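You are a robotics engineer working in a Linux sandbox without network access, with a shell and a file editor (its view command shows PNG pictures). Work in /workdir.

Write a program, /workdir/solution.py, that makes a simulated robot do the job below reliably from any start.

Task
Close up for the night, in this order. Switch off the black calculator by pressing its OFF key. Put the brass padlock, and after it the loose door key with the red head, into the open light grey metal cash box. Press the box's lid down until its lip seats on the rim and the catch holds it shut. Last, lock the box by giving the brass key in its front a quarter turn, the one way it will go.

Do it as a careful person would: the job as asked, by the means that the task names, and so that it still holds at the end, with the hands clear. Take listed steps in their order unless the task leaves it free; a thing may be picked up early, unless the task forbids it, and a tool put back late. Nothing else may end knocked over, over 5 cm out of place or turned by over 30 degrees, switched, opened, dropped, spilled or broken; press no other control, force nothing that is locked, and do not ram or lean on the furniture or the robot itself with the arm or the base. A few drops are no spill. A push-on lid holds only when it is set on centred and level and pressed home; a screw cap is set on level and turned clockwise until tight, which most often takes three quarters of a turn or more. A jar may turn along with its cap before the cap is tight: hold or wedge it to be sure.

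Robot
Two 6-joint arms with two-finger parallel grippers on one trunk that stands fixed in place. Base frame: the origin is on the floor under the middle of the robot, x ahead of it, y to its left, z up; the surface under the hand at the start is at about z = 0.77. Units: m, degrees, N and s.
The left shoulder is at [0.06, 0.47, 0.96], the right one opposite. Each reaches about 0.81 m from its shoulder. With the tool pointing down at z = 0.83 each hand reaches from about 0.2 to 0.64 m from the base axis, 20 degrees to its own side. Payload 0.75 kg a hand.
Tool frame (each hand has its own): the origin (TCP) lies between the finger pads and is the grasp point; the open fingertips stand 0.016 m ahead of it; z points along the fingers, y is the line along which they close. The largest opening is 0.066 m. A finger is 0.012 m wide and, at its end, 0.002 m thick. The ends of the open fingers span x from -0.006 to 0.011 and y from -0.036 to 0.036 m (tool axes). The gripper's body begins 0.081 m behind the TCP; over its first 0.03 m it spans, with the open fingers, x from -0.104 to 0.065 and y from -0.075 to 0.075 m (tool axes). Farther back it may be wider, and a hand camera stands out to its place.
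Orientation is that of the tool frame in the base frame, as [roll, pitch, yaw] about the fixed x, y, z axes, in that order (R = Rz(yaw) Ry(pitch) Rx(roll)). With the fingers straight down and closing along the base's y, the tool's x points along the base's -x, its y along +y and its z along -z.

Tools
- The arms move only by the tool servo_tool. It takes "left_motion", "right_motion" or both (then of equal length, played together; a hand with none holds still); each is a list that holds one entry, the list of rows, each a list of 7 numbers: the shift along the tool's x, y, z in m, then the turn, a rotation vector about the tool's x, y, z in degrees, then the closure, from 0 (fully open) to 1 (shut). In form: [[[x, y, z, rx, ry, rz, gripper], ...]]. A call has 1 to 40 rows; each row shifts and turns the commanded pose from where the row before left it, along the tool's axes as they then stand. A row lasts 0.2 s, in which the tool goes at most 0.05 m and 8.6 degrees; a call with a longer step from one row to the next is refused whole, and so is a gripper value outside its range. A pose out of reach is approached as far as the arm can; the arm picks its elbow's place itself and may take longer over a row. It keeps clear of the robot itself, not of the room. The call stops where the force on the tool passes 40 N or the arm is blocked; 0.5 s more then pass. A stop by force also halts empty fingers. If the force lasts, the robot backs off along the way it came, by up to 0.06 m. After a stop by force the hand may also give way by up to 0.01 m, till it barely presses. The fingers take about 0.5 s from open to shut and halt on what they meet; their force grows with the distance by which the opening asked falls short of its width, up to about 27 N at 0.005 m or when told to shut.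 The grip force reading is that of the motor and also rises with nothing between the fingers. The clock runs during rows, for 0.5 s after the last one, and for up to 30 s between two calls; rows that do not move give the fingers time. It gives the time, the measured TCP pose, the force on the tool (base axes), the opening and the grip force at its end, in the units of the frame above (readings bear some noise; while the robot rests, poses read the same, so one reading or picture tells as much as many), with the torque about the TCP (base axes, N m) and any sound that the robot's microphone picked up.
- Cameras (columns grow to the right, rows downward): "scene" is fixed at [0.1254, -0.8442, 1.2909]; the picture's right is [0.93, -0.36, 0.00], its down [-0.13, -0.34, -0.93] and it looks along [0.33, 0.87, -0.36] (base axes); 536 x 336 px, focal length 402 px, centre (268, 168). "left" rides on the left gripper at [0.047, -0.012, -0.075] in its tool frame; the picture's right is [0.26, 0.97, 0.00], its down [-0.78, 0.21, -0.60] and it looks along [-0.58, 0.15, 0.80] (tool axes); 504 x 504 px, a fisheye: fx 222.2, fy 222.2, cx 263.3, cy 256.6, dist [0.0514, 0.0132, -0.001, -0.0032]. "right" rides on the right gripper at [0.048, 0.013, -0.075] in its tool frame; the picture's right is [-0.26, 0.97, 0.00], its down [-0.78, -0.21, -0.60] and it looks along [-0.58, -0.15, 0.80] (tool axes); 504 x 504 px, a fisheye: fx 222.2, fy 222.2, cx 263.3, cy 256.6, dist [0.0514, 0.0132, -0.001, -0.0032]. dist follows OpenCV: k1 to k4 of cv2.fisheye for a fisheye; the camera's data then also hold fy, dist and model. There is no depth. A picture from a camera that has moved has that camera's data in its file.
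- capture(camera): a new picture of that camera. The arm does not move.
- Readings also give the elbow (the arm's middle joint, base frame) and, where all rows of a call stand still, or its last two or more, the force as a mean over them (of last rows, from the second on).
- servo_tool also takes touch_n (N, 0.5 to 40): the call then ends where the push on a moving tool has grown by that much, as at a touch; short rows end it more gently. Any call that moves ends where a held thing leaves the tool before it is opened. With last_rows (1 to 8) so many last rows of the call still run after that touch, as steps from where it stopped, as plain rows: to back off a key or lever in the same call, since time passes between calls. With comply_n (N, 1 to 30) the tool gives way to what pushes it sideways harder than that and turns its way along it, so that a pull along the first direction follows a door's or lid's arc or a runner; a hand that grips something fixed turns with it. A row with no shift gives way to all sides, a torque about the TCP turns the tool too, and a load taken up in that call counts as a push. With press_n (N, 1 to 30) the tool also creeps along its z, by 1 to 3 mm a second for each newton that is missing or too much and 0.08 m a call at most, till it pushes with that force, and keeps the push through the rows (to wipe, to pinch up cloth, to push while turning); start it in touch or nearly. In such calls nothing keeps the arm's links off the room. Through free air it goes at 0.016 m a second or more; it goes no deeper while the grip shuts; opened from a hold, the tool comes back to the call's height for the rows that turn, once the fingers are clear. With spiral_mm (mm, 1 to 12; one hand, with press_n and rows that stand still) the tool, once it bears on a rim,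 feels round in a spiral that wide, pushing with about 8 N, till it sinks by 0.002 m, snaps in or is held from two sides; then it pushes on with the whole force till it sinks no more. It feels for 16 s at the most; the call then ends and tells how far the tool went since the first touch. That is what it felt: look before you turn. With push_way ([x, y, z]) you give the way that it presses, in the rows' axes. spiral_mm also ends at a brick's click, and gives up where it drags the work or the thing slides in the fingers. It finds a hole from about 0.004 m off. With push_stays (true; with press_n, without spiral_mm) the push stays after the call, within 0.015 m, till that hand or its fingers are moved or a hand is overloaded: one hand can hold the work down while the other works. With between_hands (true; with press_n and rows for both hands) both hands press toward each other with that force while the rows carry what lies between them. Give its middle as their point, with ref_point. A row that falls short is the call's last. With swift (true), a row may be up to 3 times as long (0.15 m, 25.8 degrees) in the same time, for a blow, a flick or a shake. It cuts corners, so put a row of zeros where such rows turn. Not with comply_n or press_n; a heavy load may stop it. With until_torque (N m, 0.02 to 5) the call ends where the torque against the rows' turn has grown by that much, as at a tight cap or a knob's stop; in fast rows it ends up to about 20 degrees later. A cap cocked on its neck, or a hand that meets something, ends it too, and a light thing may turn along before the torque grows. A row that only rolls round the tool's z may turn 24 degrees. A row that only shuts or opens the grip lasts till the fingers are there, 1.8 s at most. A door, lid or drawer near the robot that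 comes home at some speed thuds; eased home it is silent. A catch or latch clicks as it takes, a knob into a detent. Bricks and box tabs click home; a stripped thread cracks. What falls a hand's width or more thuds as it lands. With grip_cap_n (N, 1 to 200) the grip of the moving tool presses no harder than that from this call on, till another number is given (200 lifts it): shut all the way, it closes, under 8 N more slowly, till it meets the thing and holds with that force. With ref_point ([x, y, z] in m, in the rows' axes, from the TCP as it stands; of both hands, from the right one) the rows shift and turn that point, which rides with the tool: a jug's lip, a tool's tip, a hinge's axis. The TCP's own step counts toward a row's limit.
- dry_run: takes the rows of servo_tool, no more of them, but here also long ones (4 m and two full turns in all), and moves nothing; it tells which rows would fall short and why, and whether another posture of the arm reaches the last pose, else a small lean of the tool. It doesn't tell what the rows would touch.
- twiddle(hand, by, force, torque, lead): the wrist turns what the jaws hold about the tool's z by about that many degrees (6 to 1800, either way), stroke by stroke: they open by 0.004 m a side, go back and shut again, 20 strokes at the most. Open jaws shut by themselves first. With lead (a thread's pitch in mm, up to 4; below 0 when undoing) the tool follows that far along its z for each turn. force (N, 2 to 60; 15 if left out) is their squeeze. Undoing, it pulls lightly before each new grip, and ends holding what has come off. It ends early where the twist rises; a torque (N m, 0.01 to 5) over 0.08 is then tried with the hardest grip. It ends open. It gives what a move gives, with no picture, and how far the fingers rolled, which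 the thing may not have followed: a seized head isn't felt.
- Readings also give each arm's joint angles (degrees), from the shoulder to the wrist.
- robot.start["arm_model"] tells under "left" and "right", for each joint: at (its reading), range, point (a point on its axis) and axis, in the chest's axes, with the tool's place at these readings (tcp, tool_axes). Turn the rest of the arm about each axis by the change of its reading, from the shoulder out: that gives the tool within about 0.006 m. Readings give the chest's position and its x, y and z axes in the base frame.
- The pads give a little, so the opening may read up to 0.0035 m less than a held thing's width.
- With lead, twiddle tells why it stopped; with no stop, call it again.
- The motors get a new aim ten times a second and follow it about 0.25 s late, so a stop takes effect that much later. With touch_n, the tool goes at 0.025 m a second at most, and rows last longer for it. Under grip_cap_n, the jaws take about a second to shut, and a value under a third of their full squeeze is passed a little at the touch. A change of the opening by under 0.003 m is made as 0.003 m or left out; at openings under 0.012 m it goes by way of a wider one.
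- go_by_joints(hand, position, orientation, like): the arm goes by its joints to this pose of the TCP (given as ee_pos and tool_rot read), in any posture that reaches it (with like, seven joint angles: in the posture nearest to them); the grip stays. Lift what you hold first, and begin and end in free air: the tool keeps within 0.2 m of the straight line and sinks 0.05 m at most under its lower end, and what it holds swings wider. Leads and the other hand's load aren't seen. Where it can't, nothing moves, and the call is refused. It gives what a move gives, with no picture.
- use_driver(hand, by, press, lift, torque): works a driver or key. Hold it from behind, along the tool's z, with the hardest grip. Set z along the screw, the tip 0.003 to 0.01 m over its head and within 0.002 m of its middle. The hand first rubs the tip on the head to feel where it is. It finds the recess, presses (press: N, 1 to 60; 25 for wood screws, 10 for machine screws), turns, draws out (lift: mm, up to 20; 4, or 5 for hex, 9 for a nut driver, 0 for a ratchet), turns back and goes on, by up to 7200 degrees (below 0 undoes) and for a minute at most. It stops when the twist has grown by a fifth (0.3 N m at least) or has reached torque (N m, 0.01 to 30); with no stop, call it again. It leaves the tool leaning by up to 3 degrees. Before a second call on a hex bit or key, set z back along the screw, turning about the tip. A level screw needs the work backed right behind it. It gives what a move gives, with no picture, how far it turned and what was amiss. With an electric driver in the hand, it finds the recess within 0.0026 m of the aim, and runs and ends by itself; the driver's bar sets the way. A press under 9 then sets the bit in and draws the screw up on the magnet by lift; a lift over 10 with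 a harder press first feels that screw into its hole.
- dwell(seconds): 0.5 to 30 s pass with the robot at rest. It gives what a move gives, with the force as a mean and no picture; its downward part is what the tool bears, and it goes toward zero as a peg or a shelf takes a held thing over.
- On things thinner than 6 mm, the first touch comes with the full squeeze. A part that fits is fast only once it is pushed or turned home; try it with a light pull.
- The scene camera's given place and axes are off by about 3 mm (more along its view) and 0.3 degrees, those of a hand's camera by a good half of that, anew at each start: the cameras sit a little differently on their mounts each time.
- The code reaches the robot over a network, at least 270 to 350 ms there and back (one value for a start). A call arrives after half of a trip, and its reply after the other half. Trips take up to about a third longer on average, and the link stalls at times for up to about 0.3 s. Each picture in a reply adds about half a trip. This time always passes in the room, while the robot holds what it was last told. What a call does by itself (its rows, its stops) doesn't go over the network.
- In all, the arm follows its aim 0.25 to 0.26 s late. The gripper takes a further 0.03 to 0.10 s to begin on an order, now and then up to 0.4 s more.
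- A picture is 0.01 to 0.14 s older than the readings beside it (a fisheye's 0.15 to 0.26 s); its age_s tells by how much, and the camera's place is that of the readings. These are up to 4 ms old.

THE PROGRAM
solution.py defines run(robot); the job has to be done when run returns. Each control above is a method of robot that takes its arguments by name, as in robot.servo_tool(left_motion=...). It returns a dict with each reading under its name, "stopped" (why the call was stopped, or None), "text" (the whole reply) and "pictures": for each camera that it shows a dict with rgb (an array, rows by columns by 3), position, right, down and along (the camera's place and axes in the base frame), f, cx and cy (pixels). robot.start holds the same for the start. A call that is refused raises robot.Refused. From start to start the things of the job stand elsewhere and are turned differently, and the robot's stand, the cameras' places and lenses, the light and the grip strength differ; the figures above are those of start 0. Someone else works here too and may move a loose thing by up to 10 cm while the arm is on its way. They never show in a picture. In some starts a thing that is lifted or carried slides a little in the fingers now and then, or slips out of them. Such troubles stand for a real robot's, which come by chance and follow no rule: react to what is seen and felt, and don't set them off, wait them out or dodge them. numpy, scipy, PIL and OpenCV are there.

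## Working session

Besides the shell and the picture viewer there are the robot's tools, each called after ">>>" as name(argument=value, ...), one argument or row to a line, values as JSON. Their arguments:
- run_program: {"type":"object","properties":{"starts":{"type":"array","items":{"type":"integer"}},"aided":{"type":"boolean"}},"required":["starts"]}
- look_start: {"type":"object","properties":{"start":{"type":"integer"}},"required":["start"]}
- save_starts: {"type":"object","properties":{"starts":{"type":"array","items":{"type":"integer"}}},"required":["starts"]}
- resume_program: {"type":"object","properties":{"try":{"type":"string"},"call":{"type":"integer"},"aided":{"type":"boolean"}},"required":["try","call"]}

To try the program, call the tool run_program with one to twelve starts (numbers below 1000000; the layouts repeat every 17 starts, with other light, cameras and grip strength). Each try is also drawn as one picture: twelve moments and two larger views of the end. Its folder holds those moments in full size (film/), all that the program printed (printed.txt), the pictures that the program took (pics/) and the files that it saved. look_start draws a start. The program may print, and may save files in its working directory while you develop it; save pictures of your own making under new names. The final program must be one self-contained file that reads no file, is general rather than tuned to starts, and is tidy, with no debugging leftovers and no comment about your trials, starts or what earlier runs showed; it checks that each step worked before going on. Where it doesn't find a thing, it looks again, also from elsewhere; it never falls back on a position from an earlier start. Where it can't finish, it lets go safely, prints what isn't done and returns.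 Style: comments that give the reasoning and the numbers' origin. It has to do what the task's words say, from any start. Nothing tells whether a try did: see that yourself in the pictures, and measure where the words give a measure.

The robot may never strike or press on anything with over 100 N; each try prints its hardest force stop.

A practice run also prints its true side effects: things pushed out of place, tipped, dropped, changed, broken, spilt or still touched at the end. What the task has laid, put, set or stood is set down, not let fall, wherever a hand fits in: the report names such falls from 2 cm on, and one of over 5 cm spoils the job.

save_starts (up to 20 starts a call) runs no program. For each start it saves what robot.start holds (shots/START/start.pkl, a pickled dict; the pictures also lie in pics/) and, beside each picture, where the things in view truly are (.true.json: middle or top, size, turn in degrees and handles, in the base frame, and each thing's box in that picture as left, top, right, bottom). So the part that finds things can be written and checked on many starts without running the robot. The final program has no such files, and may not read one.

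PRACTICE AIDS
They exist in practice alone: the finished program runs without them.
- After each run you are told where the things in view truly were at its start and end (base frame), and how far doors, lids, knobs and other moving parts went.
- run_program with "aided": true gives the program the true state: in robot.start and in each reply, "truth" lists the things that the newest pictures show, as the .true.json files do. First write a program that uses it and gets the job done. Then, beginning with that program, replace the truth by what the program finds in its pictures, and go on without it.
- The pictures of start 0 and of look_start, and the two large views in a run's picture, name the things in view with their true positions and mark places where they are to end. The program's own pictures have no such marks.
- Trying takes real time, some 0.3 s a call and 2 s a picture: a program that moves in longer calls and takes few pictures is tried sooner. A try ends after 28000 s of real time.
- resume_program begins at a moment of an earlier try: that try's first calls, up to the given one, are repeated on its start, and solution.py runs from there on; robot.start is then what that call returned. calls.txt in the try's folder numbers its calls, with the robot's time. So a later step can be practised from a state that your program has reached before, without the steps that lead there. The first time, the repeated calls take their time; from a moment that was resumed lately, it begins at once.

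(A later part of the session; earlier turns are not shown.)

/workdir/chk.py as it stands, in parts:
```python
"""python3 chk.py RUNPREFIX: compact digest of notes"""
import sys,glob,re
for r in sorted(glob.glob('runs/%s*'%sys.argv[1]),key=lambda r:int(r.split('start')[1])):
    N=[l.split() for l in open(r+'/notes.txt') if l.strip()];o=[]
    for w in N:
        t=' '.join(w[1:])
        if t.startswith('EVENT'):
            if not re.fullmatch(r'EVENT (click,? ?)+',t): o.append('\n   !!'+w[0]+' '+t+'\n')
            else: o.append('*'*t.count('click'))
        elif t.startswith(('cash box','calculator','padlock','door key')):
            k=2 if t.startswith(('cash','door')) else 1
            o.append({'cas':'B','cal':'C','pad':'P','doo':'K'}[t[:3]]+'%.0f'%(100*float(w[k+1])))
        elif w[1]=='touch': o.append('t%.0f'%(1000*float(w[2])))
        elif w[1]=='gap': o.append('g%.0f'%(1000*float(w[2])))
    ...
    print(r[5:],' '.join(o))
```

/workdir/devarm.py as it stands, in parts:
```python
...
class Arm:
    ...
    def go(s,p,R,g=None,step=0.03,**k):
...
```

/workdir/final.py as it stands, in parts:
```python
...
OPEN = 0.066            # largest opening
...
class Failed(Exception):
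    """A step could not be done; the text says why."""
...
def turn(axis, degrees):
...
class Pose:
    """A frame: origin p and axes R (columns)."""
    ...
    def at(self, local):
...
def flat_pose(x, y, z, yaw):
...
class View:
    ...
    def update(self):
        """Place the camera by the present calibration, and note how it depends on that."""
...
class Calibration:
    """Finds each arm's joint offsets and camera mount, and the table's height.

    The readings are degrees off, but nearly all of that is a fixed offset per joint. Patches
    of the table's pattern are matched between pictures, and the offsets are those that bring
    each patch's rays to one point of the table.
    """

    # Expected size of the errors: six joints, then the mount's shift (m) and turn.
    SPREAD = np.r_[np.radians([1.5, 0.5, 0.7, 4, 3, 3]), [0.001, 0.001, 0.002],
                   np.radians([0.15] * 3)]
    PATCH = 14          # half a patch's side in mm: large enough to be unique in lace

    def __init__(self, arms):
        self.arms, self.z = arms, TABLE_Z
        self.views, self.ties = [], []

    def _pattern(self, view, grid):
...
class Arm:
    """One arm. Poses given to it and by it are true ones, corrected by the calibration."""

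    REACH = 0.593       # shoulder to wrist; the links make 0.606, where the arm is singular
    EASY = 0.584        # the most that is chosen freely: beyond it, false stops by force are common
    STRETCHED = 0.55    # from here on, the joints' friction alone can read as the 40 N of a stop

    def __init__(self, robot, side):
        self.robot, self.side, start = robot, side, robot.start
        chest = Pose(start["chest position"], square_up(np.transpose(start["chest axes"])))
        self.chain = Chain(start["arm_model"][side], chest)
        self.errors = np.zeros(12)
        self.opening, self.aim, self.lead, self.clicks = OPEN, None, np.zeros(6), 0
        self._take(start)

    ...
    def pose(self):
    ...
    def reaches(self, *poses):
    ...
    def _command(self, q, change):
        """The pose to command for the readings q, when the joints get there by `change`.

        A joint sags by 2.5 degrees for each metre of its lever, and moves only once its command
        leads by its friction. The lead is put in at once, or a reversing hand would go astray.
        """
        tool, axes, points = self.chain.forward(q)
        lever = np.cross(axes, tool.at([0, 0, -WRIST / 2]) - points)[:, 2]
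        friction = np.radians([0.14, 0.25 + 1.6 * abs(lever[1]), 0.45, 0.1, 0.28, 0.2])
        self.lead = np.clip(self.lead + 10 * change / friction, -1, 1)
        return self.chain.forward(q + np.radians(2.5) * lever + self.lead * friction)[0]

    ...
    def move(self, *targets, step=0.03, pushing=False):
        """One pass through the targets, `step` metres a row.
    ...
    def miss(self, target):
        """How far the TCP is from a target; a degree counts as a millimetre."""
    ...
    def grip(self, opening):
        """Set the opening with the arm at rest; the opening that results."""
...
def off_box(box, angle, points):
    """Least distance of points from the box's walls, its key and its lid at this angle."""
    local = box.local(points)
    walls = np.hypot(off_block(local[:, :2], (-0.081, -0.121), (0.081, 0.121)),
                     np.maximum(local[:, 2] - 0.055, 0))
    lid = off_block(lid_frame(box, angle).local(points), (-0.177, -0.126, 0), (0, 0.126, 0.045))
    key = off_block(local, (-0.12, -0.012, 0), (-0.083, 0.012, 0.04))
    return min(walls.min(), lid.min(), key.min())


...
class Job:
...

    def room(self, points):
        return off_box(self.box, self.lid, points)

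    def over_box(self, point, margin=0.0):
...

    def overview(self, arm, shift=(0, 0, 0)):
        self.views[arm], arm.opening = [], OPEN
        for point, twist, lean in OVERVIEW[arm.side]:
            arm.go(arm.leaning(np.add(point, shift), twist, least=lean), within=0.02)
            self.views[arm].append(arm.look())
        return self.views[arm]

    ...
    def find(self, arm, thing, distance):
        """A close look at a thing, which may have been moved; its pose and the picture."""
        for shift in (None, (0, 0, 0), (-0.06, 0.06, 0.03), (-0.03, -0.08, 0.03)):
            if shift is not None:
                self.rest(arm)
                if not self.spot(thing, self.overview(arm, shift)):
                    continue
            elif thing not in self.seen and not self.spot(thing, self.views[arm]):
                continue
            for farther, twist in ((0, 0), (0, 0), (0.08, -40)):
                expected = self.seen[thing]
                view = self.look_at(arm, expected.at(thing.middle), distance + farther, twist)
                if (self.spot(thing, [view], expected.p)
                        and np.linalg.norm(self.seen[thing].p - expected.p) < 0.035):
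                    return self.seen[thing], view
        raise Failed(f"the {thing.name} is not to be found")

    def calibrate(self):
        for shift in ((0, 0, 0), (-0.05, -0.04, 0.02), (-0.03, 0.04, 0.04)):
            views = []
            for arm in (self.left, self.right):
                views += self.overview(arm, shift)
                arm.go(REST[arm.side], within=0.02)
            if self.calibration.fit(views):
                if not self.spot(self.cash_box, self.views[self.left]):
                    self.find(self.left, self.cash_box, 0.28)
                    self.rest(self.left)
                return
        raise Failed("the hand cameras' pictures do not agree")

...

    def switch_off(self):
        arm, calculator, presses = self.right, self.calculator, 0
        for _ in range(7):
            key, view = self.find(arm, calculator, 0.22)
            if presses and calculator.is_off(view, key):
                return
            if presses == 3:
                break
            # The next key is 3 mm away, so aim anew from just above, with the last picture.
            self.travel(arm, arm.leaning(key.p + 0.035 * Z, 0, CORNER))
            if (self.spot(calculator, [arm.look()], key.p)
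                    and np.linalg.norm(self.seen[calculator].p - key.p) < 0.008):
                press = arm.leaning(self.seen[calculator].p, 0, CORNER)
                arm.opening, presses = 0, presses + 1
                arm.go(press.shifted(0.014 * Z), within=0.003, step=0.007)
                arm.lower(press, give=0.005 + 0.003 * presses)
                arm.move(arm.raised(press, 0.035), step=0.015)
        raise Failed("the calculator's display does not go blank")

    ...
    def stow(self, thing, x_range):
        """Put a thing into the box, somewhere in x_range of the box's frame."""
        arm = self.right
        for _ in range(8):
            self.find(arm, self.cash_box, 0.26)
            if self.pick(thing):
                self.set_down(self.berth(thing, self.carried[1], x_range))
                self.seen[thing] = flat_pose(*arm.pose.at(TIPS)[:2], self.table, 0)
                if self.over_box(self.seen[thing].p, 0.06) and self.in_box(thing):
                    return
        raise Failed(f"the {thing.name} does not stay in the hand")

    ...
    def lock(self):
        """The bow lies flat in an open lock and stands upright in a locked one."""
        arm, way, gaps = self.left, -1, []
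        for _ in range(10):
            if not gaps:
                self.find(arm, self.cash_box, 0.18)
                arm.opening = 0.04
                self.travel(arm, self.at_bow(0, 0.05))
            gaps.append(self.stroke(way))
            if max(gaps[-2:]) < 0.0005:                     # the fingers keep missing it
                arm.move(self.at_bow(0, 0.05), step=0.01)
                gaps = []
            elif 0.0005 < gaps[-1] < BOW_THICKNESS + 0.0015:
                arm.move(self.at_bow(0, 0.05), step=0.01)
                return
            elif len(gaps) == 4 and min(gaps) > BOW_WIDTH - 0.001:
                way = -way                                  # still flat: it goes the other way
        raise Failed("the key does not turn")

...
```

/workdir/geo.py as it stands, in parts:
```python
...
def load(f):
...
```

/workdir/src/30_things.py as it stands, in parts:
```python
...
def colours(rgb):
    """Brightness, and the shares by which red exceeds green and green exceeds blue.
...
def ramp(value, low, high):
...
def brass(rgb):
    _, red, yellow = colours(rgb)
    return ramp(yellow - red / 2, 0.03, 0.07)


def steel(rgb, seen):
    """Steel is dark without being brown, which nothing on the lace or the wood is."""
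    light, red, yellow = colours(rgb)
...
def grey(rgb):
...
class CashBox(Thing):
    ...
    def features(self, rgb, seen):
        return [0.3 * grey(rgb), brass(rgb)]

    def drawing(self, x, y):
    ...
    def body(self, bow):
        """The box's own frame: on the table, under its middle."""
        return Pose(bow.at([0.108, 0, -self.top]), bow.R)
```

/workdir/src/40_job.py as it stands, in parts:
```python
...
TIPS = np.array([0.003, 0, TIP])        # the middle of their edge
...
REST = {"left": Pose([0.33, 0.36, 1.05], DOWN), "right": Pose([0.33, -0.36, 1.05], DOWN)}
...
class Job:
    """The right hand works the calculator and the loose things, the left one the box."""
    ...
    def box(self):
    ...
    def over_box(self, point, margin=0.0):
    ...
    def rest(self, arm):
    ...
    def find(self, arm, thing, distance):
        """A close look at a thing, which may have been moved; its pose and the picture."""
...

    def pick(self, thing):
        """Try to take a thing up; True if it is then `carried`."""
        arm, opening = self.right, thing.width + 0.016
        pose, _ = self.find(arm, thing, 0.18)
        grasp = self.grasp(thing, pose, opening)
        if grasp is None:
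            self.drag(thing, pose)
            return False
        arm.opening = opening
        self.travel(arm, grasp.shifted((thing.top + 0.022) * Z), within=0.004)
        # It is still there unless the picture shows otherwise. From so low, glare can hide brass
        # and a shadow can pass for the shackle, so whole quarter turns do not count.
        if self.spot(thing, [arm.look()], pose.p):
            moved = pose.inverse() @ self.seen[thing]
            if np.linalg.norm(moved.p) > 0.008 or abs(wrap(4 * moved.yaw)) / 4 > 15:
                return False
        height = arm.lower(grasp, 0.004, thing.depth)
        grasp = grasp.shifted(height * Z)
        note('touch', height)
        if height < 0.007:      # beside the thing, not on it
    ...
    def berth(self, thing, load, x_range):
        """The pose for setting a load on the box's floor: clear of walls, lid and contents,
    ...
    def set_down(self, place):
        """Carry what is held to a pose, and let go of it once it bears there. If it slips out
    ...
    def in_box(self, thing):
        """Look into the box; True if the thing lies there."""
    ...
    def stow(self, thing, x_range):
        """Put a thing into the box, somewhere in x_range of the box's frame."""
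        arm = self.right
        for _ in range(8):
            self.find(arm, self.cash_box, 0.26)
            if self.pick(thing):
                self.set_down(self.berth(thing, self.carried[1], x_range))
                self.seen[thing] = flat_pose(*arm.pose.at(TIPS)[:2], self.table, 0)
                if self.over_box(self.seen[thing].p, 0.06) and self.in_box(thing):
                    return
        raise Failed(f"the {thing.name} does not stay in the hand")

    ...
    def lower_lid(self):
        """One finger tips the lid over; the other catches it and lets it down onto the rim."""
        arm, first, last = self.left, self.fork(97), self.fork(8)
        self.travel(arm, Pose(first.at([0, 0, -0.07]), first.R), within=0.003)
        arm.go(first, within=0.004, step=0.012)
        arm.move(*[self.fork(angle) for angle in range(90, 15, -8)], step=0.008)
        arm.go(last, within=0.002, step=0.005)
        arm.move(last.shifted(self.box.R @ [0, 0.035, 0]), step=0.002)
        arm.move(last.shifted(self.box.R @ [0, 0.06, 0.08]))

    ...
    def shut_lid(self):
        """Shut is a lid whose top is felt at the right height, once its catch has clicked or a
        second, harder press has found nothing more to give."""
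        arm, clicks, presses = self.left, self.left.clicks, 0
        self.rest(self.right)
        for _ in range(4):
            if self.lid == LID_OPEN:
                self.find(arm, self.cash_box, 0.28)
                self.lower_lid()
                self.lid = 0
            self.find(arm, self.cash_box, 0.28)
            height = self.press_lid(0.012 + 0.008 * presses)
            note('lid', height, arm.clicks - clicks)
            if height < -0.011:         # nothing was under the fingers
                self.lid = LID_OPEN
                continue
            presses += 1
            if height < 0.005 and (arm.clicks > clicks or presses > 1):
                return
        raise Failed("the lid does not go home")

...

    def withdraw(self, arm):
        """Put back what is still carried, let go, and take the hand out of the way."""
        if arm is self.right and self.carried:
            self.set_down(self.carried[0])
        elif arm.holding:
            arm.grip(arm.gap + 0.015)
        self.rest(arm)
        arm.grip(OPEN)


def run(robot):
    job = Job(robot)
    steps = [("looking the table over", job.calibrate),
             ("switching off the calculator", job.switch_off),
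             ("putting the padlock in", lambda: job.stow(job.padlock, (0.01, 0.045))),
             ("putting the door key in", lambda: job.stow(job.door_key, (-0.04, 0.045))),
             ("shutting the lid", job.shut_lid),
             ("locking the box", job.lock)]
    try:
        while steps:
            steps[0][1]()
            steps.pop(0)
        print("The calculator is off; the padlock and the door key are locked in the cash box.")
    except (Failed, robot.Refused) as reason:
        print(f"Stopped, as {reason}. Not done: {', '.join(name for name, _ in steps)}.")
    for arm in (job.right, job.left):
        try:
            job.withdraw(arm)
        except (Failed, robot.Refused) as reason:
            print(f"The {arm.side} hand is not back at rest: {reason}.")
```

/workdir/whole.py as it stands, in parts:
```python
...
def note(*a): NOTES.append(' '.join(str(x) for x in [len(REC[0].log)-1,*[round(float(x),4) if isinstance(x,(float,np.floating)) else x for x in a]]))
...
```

```bash
cd /workdir && python3 - <<'EOF'
s=open('src/30_things.py').read()
s=s.replace('''        return [0.3 * grey(rgb), brass(rgb)]
''','''        _, red, yellow = colours(rgb)
        # The polished bow can mirror a lamp, which burns it out to a pale yellow.
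        glare = ramp(rgb[..., 1], 235, 250) * ramp(yellow - red, 0.005, 0.02)
        bow = np.maximum(brass(rgb), glare)
        return [0.3 * grey(rgb) * (1 - bow), bow]
''')
open('src/30_things.py','w').write(s)
s=open('src/40_job.py').read()
s=s.replace('''        arm.go(first, within=0.004, step=0.012)
        arm.move(*[self.fork''','''        arm.go(first, within=0.004, step=0.012)
        self.lid = 0        # till a press finds otherwise
        arm.move(*[self.fork''')
s=s.replace('''                self.lower_lid()
                self.lid = 0
''','''                self.lower_lid()
''')
a=s.index('    def withdraw(self, arm):')
s=s[:a]+'''    def withdraw(self, arm):
        """Put back what is still carried, let go, and take the hand out of the way."""
        if arm is self.right and self.carried:
            self.set_down(self.carried[0])
        elif arm.holding:
            arm.grip(arm.gap + 0.015)
        if arm.miss(REST[arm.side]) > 0.03:
            back = Pose(arm.pose.at([0, 0, -0.05]), arm.pose.R)     # off the lid or the key
            if arm.reaches(back):
                arm.move(back, step=0.008)
            self.rest(arm)
        arm.grip(OPEN)


def run(robot):
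    def attempt(name, action):
        try:
            action()
        except (Failed, robot.Refused) as reason:
            print(f"Trouble in {name}: {reason}.")
            return False
        return True

    def clear_hands():
        return all([attempt("drawing the right hand back", lambda: job.withdraw(job.right)),
                    attempt("drawing the left hand back", lambda: job.withdraw(job.left))])

    job = Job(robot)
    steps = [("looking the table over", job.calibrate),
             ("switching off the calculator", job.switch_off),
             ("putting the padlock in", lambda: job.stow(job.padlock, (0.01, 0.045))),
             ("putting the door key in", lambda: job.stow(job.door_key, (-0.04, 0.045))),
             ("shutting the lid", job.shut_lid),
             ("locking the box", job.lock)]
    # Each step looks before it acts, so one that fails can be begun once more from rest.
    while steps and (attempt(*steps[0]) or (clear_hands() and attempt(*steps[0]))):
        steps.pop(0)
    undone = [name for name, _ in steps] + ([] if clear_hands() else ["clearing the hands"])
    if undone:
        print(f"Not done: {', '.join(undone)}.")
    else:
        print("The calculator is off; the padlock and the door key are locked in the cash box.")
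'''
open('src/40_job.py','w').write(s)
EOF
cat inject.py; cat devarm.py | head -40
```

```text
exec(open('/workdir/whole.py').read())
import json
_sd=Job.set_down;_run2=run;S={}
def sd(s,place):
    k='key' if s.right.gap<.03 else 'pad'
    if k in S and s.right.holding:
        x,y,h,tw=S.pop(k);a=s.right
        p=a.leaning(s.box.at([x,y,h]),tw,TIPS);s.travel(a,p,s.carried[1]);a.grip(a.gap+.012);a.grip(0)
        note('DROP',[(t['name'],t['centre'],t['yaw'],t['tilt']) for t in REC[0].log[-1][2].get('truth',[]) if t['name']==('door key' if k=='key' else 'padlock')])
    _sd(s,place)
Job.set_down=sd
def run(robot):
    todo=json.load(open('/workdir/scen.json'));S.clear();S.update(todo.pop(0));json.dump(todo,open('/workdir/scen.json','w'))
    _run2(robot)
import numpy as np, pickle, time
from scipy.spatial.transform import Rotation as Ro
np.set_printoptions(precision=4,suppress=True,linewidth=200)
DOWN=np.diag([-1.,1,-1])
def rz(a): return Ro.from_euler('z',a,degrees=True).as_matrix()
def ry(a): return Ro.from_euler('y',a,degrees=True).as_matrix()
def rx(a): return Ro.from_euler('x',a,degrees=True).as_matrix()
class Rec:
    def __init__(s,r): s.r=r;s.start=r.start;s.Refused=r.Refused;s.log=[('start',{},r.start)]
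    def __getattr__(s,n):
        def f(**k):
            o=getattr(s.r,n)(**k);s.log.append((n,k,o));return o
        return f
    def save(s): pickle.dump(s.log,open('log.pkl','wb'))
class Arm:
    def __init__(s,robot,h):
        s.r=robot;s.h=h;s.take(robot.start);s.g=0;s.sh=np.array([.06,.47 if h=='left' else -.47,.96]);s.v=False
    def take(s,o):
        s.o=o;s.p=np.array(o[s.h+'_ee_pos']);s.R=Ro.from_euler('xyz',o[s.h+'_tool_rot'],degrees=True).as_matrix()
    def go(s,p,R,g=None,step=0.03,**k):
        if g is not None: s.g=g
        p=np.array(p,float);rv=Ro.from_matrix(s.R.T@R).as_rotvec(degrees=True)
        n=int(max(1,np.ceil(np.linalg.norm(p-s.p)/step),np.ceil(np.linalg.norm(rv)/7)))
        rows=[];Rc=s.R.copy();dR=Ro.from_rotvec(rv/n,degrees=True).as_matrix()
        for i in range(n):
            rows.append([*(Rc.T@(p-s.p)/n),*(rv/n),s.g]);Rc=Rc@dR
        o=s.r.servo_tool(**{s.h+'_motion':[[list(map(float,r)) for r in rows]]},**k)
        s.take(o)
        if s.v or o['stopped']: print('go',p,'->',(s.p-p)*1000,Ro.from_matrix(s.R@R.T).as_rotvec(degrees=True).round(1),o['stopped'],o[s.h+'_ft_force'],o[s.h+'_finger_gap'],o['clock'])
        return o
    def lean(s,p,yaw=0,least=0):
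        p=np.array(p);d=p-s.sh;hd=np.degrees(np.arctan2(d[1],d[0]))
        for t in range(least,80):
            R=rz(hd)@ry(-t)@rz(yaw-hd)@DOWN
            if np.linalg.norm(p-.2*R[:,2]-s.sh)<.575: return R
    def snap(s,tag=''):
        return s.r.capture(camera=s.h)
```

```bash
cd /workdir && python3 - <<'EOF'
s=open('src/40_job.py').read()
s=s.replace('''    def pick(self, thing):
        """Try to take a thing up; True if it is then `carried`."""
        arm, opening = self.right, thing.width + 0.016
        pose, _ = self.find(arm, thing, 0.18)
''','''    def pick(self, thing, pose):
        """Try to take a thing up; True if it is then `carried`."""
        arm, opening = self.right, thing.width + 0.016
''')
s=s.replace('''            if self.pick(thing):
                self.set_down(self.berth(thing, self.carried[1], x_range))
                self.seen[thing] = flat_pose(*arm.pose.at(TIPS)[:2], self.table, 0)
                if self.over_box(self.seen[thing].p, 0.06) and self.in_box(thing):
                    return
''','''            pose, _ = self.find(arm, thing, 0.18)
            if not self.over_box(pose.p):
                if not self.pick(thing, pose):
                    continue
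                self.set_down(self.berth(thing, self.carried[1], x_range))
                self.seen[thing] = flat_pose(*arm.pose.at(TIPS)[:2], self.table, 0)
            if self.over_box(self.seen[thing].p, 0.06) and self.in_box(thing):
                return
''')
open('src/40_job.py','w').write(s)
EOF
cat > inject2.py <<'EOF'
exec(open('/workdir/whole.py').read())
import json
S={};_run2=run
def once(k):
    if S.pop(k,None): note('FAULT',k);raise Failed('injected '+k)
_lower=Arm.lower
def lower(s,*a,**k):
    if s.holding: once('pad' if s.gap>.03 else 'key')
    return _lower(s,*a,**k)
Arm.lower=lower
_in=Job.in_box
def inb(s,t): once('in_'+t.name);return _in(s,t)
Job.in_box=inb
_mv=Arm.move
def mv(s,*t,**k):
    if s.side=='left' and len(t)==10 and 'lid' in S:
        _mv(s,*t[:S['lid']],**k);once('lid')
    return _mv(s,*t,**k)
Arm.move=mv
_g=Arm.grip
def g(s,o):
    if s.side=='left' and o==0: r=_g(s,o);once('bow');return r
    return _g(s,o)
Arm.grip=g
def run(robot):
    todo=json.load(open('/workdir/scen.json'));S.clear();S.update(todo.pop(0));json.dump(todo,open('/workdir/scen.json','w'))
    _run2(robot)
EOF
echo '[{"pad":1,"in_door key":1,"lid":1,"bow":1},{"key":1,"in_padlock":1,"lid":6}]' > scen.json; cp inject2.py solution.py
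```

```text
(no output)
```

>>> run_program(
  starts=[212,213],
  aided=true,
)

```text
start 212: the program ran to its end; ended at 479 s after 243 calls; force stops 0; side effects: none; picture: runs/023_start212/film.png
truly, at the start (base frame, m): off key middle [0.665, -0.233, 0.787], slid to -0.0 (shut 0.0, open 0.002); padlock middle [0.354, -0.178, 0.779], turned 14.0 degrees; cash box top [0.5, 0.02, 0.775], turned -90.0 degrees; door key middle [0.453, -0.201, 0.772], turned 155.0 degrees; cash box lid middle [0.63, 0.021, 0.905], turned to 105.0 degrees (shut 0.0, open 105.0); cash box key middle [0.393, 0.02, 0.804], turned to 90.0 degrees (shut 0.0, open 90.0); cash box middle [0.5, 0.02, 0.798], turned -90.0 degrees
truly, at the end (base frame, m): off key middle [0.665, -0.233, 0.787], slid to -0.0 (shut 0.0, open 0.002); cash box lid middle [0.505, 0.018, 0.848], turned to -0.0 degrees (shut 0.0, open 105.0); cash box key middle [0.4, 0.021, 0.804], turned to -0.0 degrees (shut 0.0, open 90.0); lace mat middle [0.378, -0.229, 0.771], turned -88.0 degrees; fibre tag middle [0.61, 0.34, 0.771], turned -74.0 degrees; tape roll middle [0.58, 0.53, 0.794], turned -90.0 degrees; fibre tag middle [0.61, 0.26, 0.771], turned -82.0 degrees; fibre tag middle [0.61, 0.18, 0.771], turned -90.0 degrees
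truly, parts that move: off key slides from 0 (shut) to 2 (open) mm: -0 at the start, -0 to 1.9 on the way, -0 at the end; cash box lid turns from 0 (shut) to 105 (open) degrees: 105 at the start, -0 to 105 on the way, -0 at the end; cash box key turns from 0 (shut) to 90 (open) degrees: 90 at the start, -0 to 90 on the way, -0 at the end; clear key slides from 0 (shut) to 2 (open) mm: -0 at the start, -0 to -0 on the way, -0 at the end; minus key slides from 0 (shut) to 2 (open) mm: -0 at the start, -0 to -0 on the way, -0 at the end; divide key slides from 0 (shut) to 2 (open) mm: -0 at the start, -0 to -0 on the way, -0 at the end; plus key slides from 0 (shut) to 2 (open) mm: -0 at the start, -0 to -0 on the way, -0 at the end; equals key slides from 0 (shut) to 2 (open) mm: -0 at the start, -0 to -0 on the way, -0 at the end
Trouble in putting the padlock in: injected in_padlock.
Trouble in putting the door key in: injected key.
Trouble in shutting the lid: injected lid.
The calculator is off; the padlock and the door key are locked in the cash box.

start 213: the program ran to its end; ended at 505 s after 261 calls; force stops 0; side effects: none; picture: runs/023_start213/film.png
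truly, at the start (base frame, m): padlock middle [0.412, -0.318, 0.779], turned 79.0 degrees; cash box top [0.5, 0.02, 0.775], turned -90.0 degrees; door key middle [0.455, -0.194, 0.772], turned -85.0 degrees; cash box lid middle [0.63, 0.021, 0.905], turned to 105.0 degrees (shut 0.0, open 105.0); cash box key middle [0.393, 0.02, 0.804], turned to 90.0 degrees (shut 0.0, open 90.0); cash box middle [0.5, 0.02, 0.798], turned -90.0 degrees
truly, at the end (base frame, m): off key middle [0.665, -0.233, 0.787], slid to -0.0 (shut 0.0, open 0.002); cash box lid middle [0.501, 0.015, 0.848], turned to -0.0 degrees (shut 0.0, open 105.0); cash box key middle [0.396, 0.022, 0.804], turned to -0.0 degrees (shut 0.0, open 90.0); lace mat middle [0.376, -0.239, 0.771], turned -89.0 degrees; fibre tag middle [0.61, 0.26, 0.771], turned -82.0 degrees; fibre tag middle [0.61, 0.18, 0.771], turned -90.0 degrees; divide key middle [0.661, -0.212, 0.787], slid to -0.0 (shut 0.0, open 0.002); minus key middle [0.658, -0.191, 0.787], slid to -0.0 (shut 0.0, open 0.002)
truly, parts that move: cash box lid turns from 0 (shut) to 105 (open) degrees: 105 at the start, -0 to 105 on the way, -0 at the end; cash box key turns from 0 (shut) to 90 (open) degrees: 90 at the start, -0 to 90 on the way, -0 at the end; off key slides from 0 (shut) to 2 (open) mm: -0 at the start, -0 to 2 on the way, -0 at the end; clear key slides from 0 (shut) to 2 (open) mm: -0 at the start, -0 to -0 on the way, -0 at the end; minus key slides from 0 (shut) to 2 (open) mm: -0 at the start, -0 to -0 on the way, -0 at the end; divide key slides from 0 (shut) to 2 (open) mm: -0 at the start, -0 to -0 on the way, -0 at the end; plus key slides from 0 (shut) to 2 (open) mm: -0 at the start, -0 to -0 on the way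, -0 at the end; equals key slides from 0 (shut) to 2 (open) mm: -0 at the start, -0 to -0 on the way, -0 at the end
Trouble in putting the padlock in: injected pad.
Trouble in putting the door key in: injected in_door key.
Trouble in shutting the lid: injected lid.
Trouble in locking the box: injected bow.
The calculator is off; the padlock and the door key are locked in the cash box.
```

```bash
cd /workdir && python3 chk.py 023
```

```text
023_start212 B92 C80 C80 C78 * * C82 B91 P90 P92 P77 t4 g40 @67 room17 drop1 g40 t4 [FAULT in_padlock] B91 P86 in88 B91 K93 K96 K97 t-2 g22 @112 room16 drop8 g22 [FAULT key] g22 t0 B91 K96 K98 t-1 g22 @152 room15 drop9 g22 t-5 in90 B91 [FAULT lid] * B92 @202 lid-3 B92 @226 lid-3 B93 bow21.7 bow3.4
023_start213 B93 C81 C81 C78 * C82 B93 P92 P90 P89 t3 g39 @69 room16 drop2 g39 [FAULT pad] g39 t3 B93 P90 P89 t3 g39 @109 room16 drop2 g39 t2 in90 B93 K95 K97 K96 t-2 g22 @145 room15 drop6 g22 t-6 [FAULT in_door key] B92 K92 in91 B93 [FAULT lid] B92 @203 lid-12 B92 * B93 @233 lid-3 B94 [FAULT bow] B94 bow21.5 bow3.1
```

```bash
cd /workdir && python3 - <<'EOF'
def sub(f,pairs):
    s=open(f).read()
    for a,b in pairs:
        assert s.count(a)==1,(f,a,s.count(a))
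        s=s.replace(a,b)
    open(f,'w').write(s)
sub('src/10_core.py',[
("""    # Expected size of the errors: six joints, then the mount's shift (m) and turn.
""","""    # Expected size of the errors: six joints, which add up to the given 2 to 6 degrees, then
    # the mount's shift (m) and turn, which are given as well.
"""),
])
sub('src/20_arm.py',[
("""    REACH = 0.593       # shoulder to wrist; the links make 0.606, where the arm is singular
    EASY = 0.584        # the most that is chosen freely: beyond it, false stops by force are common
    STRETCHED = 0.55    # from here on, the joints' friction alone can read as the 40 N of a stop
""","""    # Distances from shoulder to wrist. The links make 0.606, where the arm is singular; the
    # nearer to that, the larger the force that the joints' friction is reckoned as.
    REACH = 0.593       # the limit
    EASY = 0.584        # the most that is chosen where there is a choice
    STRETCHED = 0.55    # from here on, friction alone can read as the 40 N of a stop
"""),
("""        A joint sags by 2.5 degrees for each metre of its lever, and moves only once its command
        leads by its friction. The lead is put in at once, or a reversing hand would go astray.
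""","""        A joint sags by 2.5 degrees for each metre of its lever, and moves only once its command
        leads by its friction; the figures are the measured lag of readings behind commands.
        The lead is put in at once, or a reversing hand would go astray.
"""),
("""        self.errors = np.zeros(12)
        self.opening, self.aim, self.lead, self.clicks = OPEN, None, np.zeros(6), 0
""","""        self.errors = np.zeros(12)      # joint offsets and camera mount, set by the calibration
        self.opening = OPEN             # what the fingers are told with every move
        self.aim = None                 # the joint readings that a pushing move left commanded
        self.lead = np.zeros(6)         # which way each joint's friction is taken up, -1 to 1
        self.clicks = 0                 # heard so far
"""),
])
sub('src/30_things.py',[
("""        return Pose(bow.at([0.108, 0, -self.top]), bow.R)
""","""        return Pose(bow.at([0.108, 0, -self.top]), bow.R)   # half its depth, and the key
"""),
])
sub('src/35_room.py',[
("""    \"\"\"Least distance of points from the box's walls, its key and its lid at this angle.\"\"\"
""","""    \"\"\"Least distance of points from the box's walls, its key and its lid at this angle.

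    The tray is 0.162 by 0.242 m and 0.055 m high; the lid overlaps it and has a handle on top.
    \"\"\"
"""),
])
sub('src/40_job.py',[
("""    def room(self, points):
""","""    def room(self, points):
        \"\"\"How far these points keep from the box.\"\"\"
"""),
("""    def overview(self, arm, shift=(0, 0, 0)):
""","""    def overview(self, arm, shift):
"""),
("""        \"\"\"A close look at a thing, which may have been moved; its pose and the picture.\"\"\"
""","""        \"\"\"A close look at a thing, which may have been moved; its pose and the picture.

        It looks where the thing was, then from another side, then over the whole table anew.
        A thing far from the picture's aim is looked at again, since it is placed less exactly.
        \"\"\"
"""),
("""    def calibrate(self):
""","""    def calibrate(self):
        \"\"\"Calibrate, and find the box, which all later moves have to keep clear of.\"\"\"
"""),
("""    def switch_off(self):
""","""    def switch_off(self):
        \"\"\"Press OFF with a corner of the shut fingertips, each time harder, till the display
        is blank.\"\"\"
"""),
("""        \"\"\"Put a thing into the box, somewhere in x_range of the box's frame.\"\"\"
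""","""        \"\"\"Put a thing into the box, somewhere in x_range of the box's frame. A thing that is
        missed or slips out is looked for and taken again.\"\"\"
"""),
("""        \"\"\"The bow lies flat in an open lock and stands upright in a locked one.\"\"\"
""","""        \"\"\"The bow lies flat in an open lock and stands upright in a locked one: it is locked
        once the fingers, gripping anew, find no more than its thickness between them.\"\"\"
"""),
("""    job = Job(robot)
    steps = [""","""    job = Job(robot)
    # The padlock goes to the back of the box, which leaves the front free for the door key.
    steps = ["""),
])
EOF
python3 build.py && python3 -m pyflakes final.py 2>&1 | head; grep -n -i "start\|trial\|run \|runs\|debug" final.py | head -30; sed -n 1,20p final.py; sed -n '/def run/,$p' final.py
```

```text
1256 lines; long: []
python3.13: No module named pyflakes
203:    """A raster on a plane: rows run along the frame's x, columns along its y."""
349:        self.robot, self.side, start = robot, side, robot.start
350:        chest = Pose(start["chest position"], square_up(np.transpose(start["chest axes"])))
351:        self.chain = Chain(start["arm_model"][side], chest)
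357:        self._take(start)
430:    def path(self, start, target, step):
435:        between = [self.chain.forward(start + s * (goal - start))[0] for s in np.linspace(0, 1, 7)]
440:            guess = start + s * (goal - start)
492:        the next starts from this one's aim, so that no force builds up against a thing.
677:    """A thing to pick up across its `width`, which runs along y. The fingers are tilted by
"""Close up for the night: calculator off, padlock and door key into the cash box, lid shut, locked.

The pose readings are several degrees off and the force readings are mostly friction, so:
- the arms are first calibrated from the hand cameras' pictures of the table;
- each thing is found by matching a drawing of it, and found again just before it is touched;
- a touch is told by the hand's height falling behind its command, not by force.

Lengths are in metres and angles in degrees, unless a comment says otherwise. The sizes of the
things are measured in pictures of them. Poses are in the robot's base frame.
"""
import re

import cv2
import numpy as np

TABLE_Z = 0.77          # given height of the table; the calibration refines it
JOINTS = [0, 1, 3, 4, 5, 6]     # the third of the seven joint readings is a dummy
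WRIST = 0.20            # wrist centre to TCP, from the arm model
TIP = 0.016             # the fingertips stand this far ahead of the TCP
OPEN = 0.066            # largest opening
def run(robot):
    def attempt(name, action):
        try:
            action()
        except (Failed, robot.Refused) as reason:
            print(f"Trouble in {name}: {reason}.")
            return False
        return True

    def clear_hands():
        return all([attempt("drawing the right hand back", lambda: job.withdraw(job.right)),
                    attempt("drawing the left hand back", lambda: job.withdraw(job.left))])

    job = Job(robot)
    # The padlock goes to the back of the box, which leaves the front free for the door key.
    steps = [("looking the table over", job.calibrate),
             ("switching off the calculator", job.switch_off),
             ("putting the padlock in", lambda: job.stow(job.padlock, (0.01, 0.045))),
             ("putting the door key in", lambda: job.stow(job.door_key, (-0.04, 0.045))),
             ("shutting the lid", job.shut_lid),
             ("locking the box", job.lock)]
    # Each step looks before it acts, so one that fails can be begun once more from rest.
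    while steps and (attempt(*steps[0]) or (clear_hands() and attempt(*steps[0]))):
        steps.pop(0)
    undone = [name for name, _ in steps] + ([] if clear_hands() else ["clearing the hands"])
    if undone:
        print(f"Not done: {', '.join(undone)}.")
    else:
        print("The calculator is off; the padlock and the door key are locked in the cash box.")
```

```bash
cd /workdir && python3 - <<'EOF'
import ast,re,collections
src=open('final.py').read();t=ast.parse(src)
used=collections.Counter()
for n in ast.walk(t):
    if isinstance(n,ast.Name) and isinstance(n.ctx,ast.Load): used[n.id]+=1
    if isinstance(n,ast.Attribute) and isinstance(n.ctx,ast.Load): used[n.attr]+=1
for n in ast.walk(t):
    if isinstance(n,(ast.FunctionDef,ast.ClassDef)) and not used[n.name] and not n.name.startswith('__'): print('unused def',n.name)
    if isinstance(n,ast.Name) and isinstance(n.ctx,ast.Store) and not used[n.id] and n.id!='_': print('unused',n.id,n.lineno)
    if isinstance(n,ast.Attribute) and isinstance(n.ctx,ast.Store) and not used[n.attr]: print('unused attr',n.attr,n.lineno)
    if isinstance(n,ast.FunctionDef):
        loads={m.id for m in ast.walk(n) if isinstance(m,ast.Name) and isinstance(m.ctx,ast.Load)}
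        st={m.id for m in ast.walk(n) if isinstance(m,ast.Name) and isinstance(m.ctx,ast.Store)}|{a.arg for a in n.args.args}
        u=st-loads-{'_','self'}
        if u: print(n.name,u)
print(re.findall(r'open\(|truth|pickle',src))
EOF
cp final.py solution.py
```

```text
unused def run
features {'seen'}
features {'seen'}
features {'seen'}
[]
```

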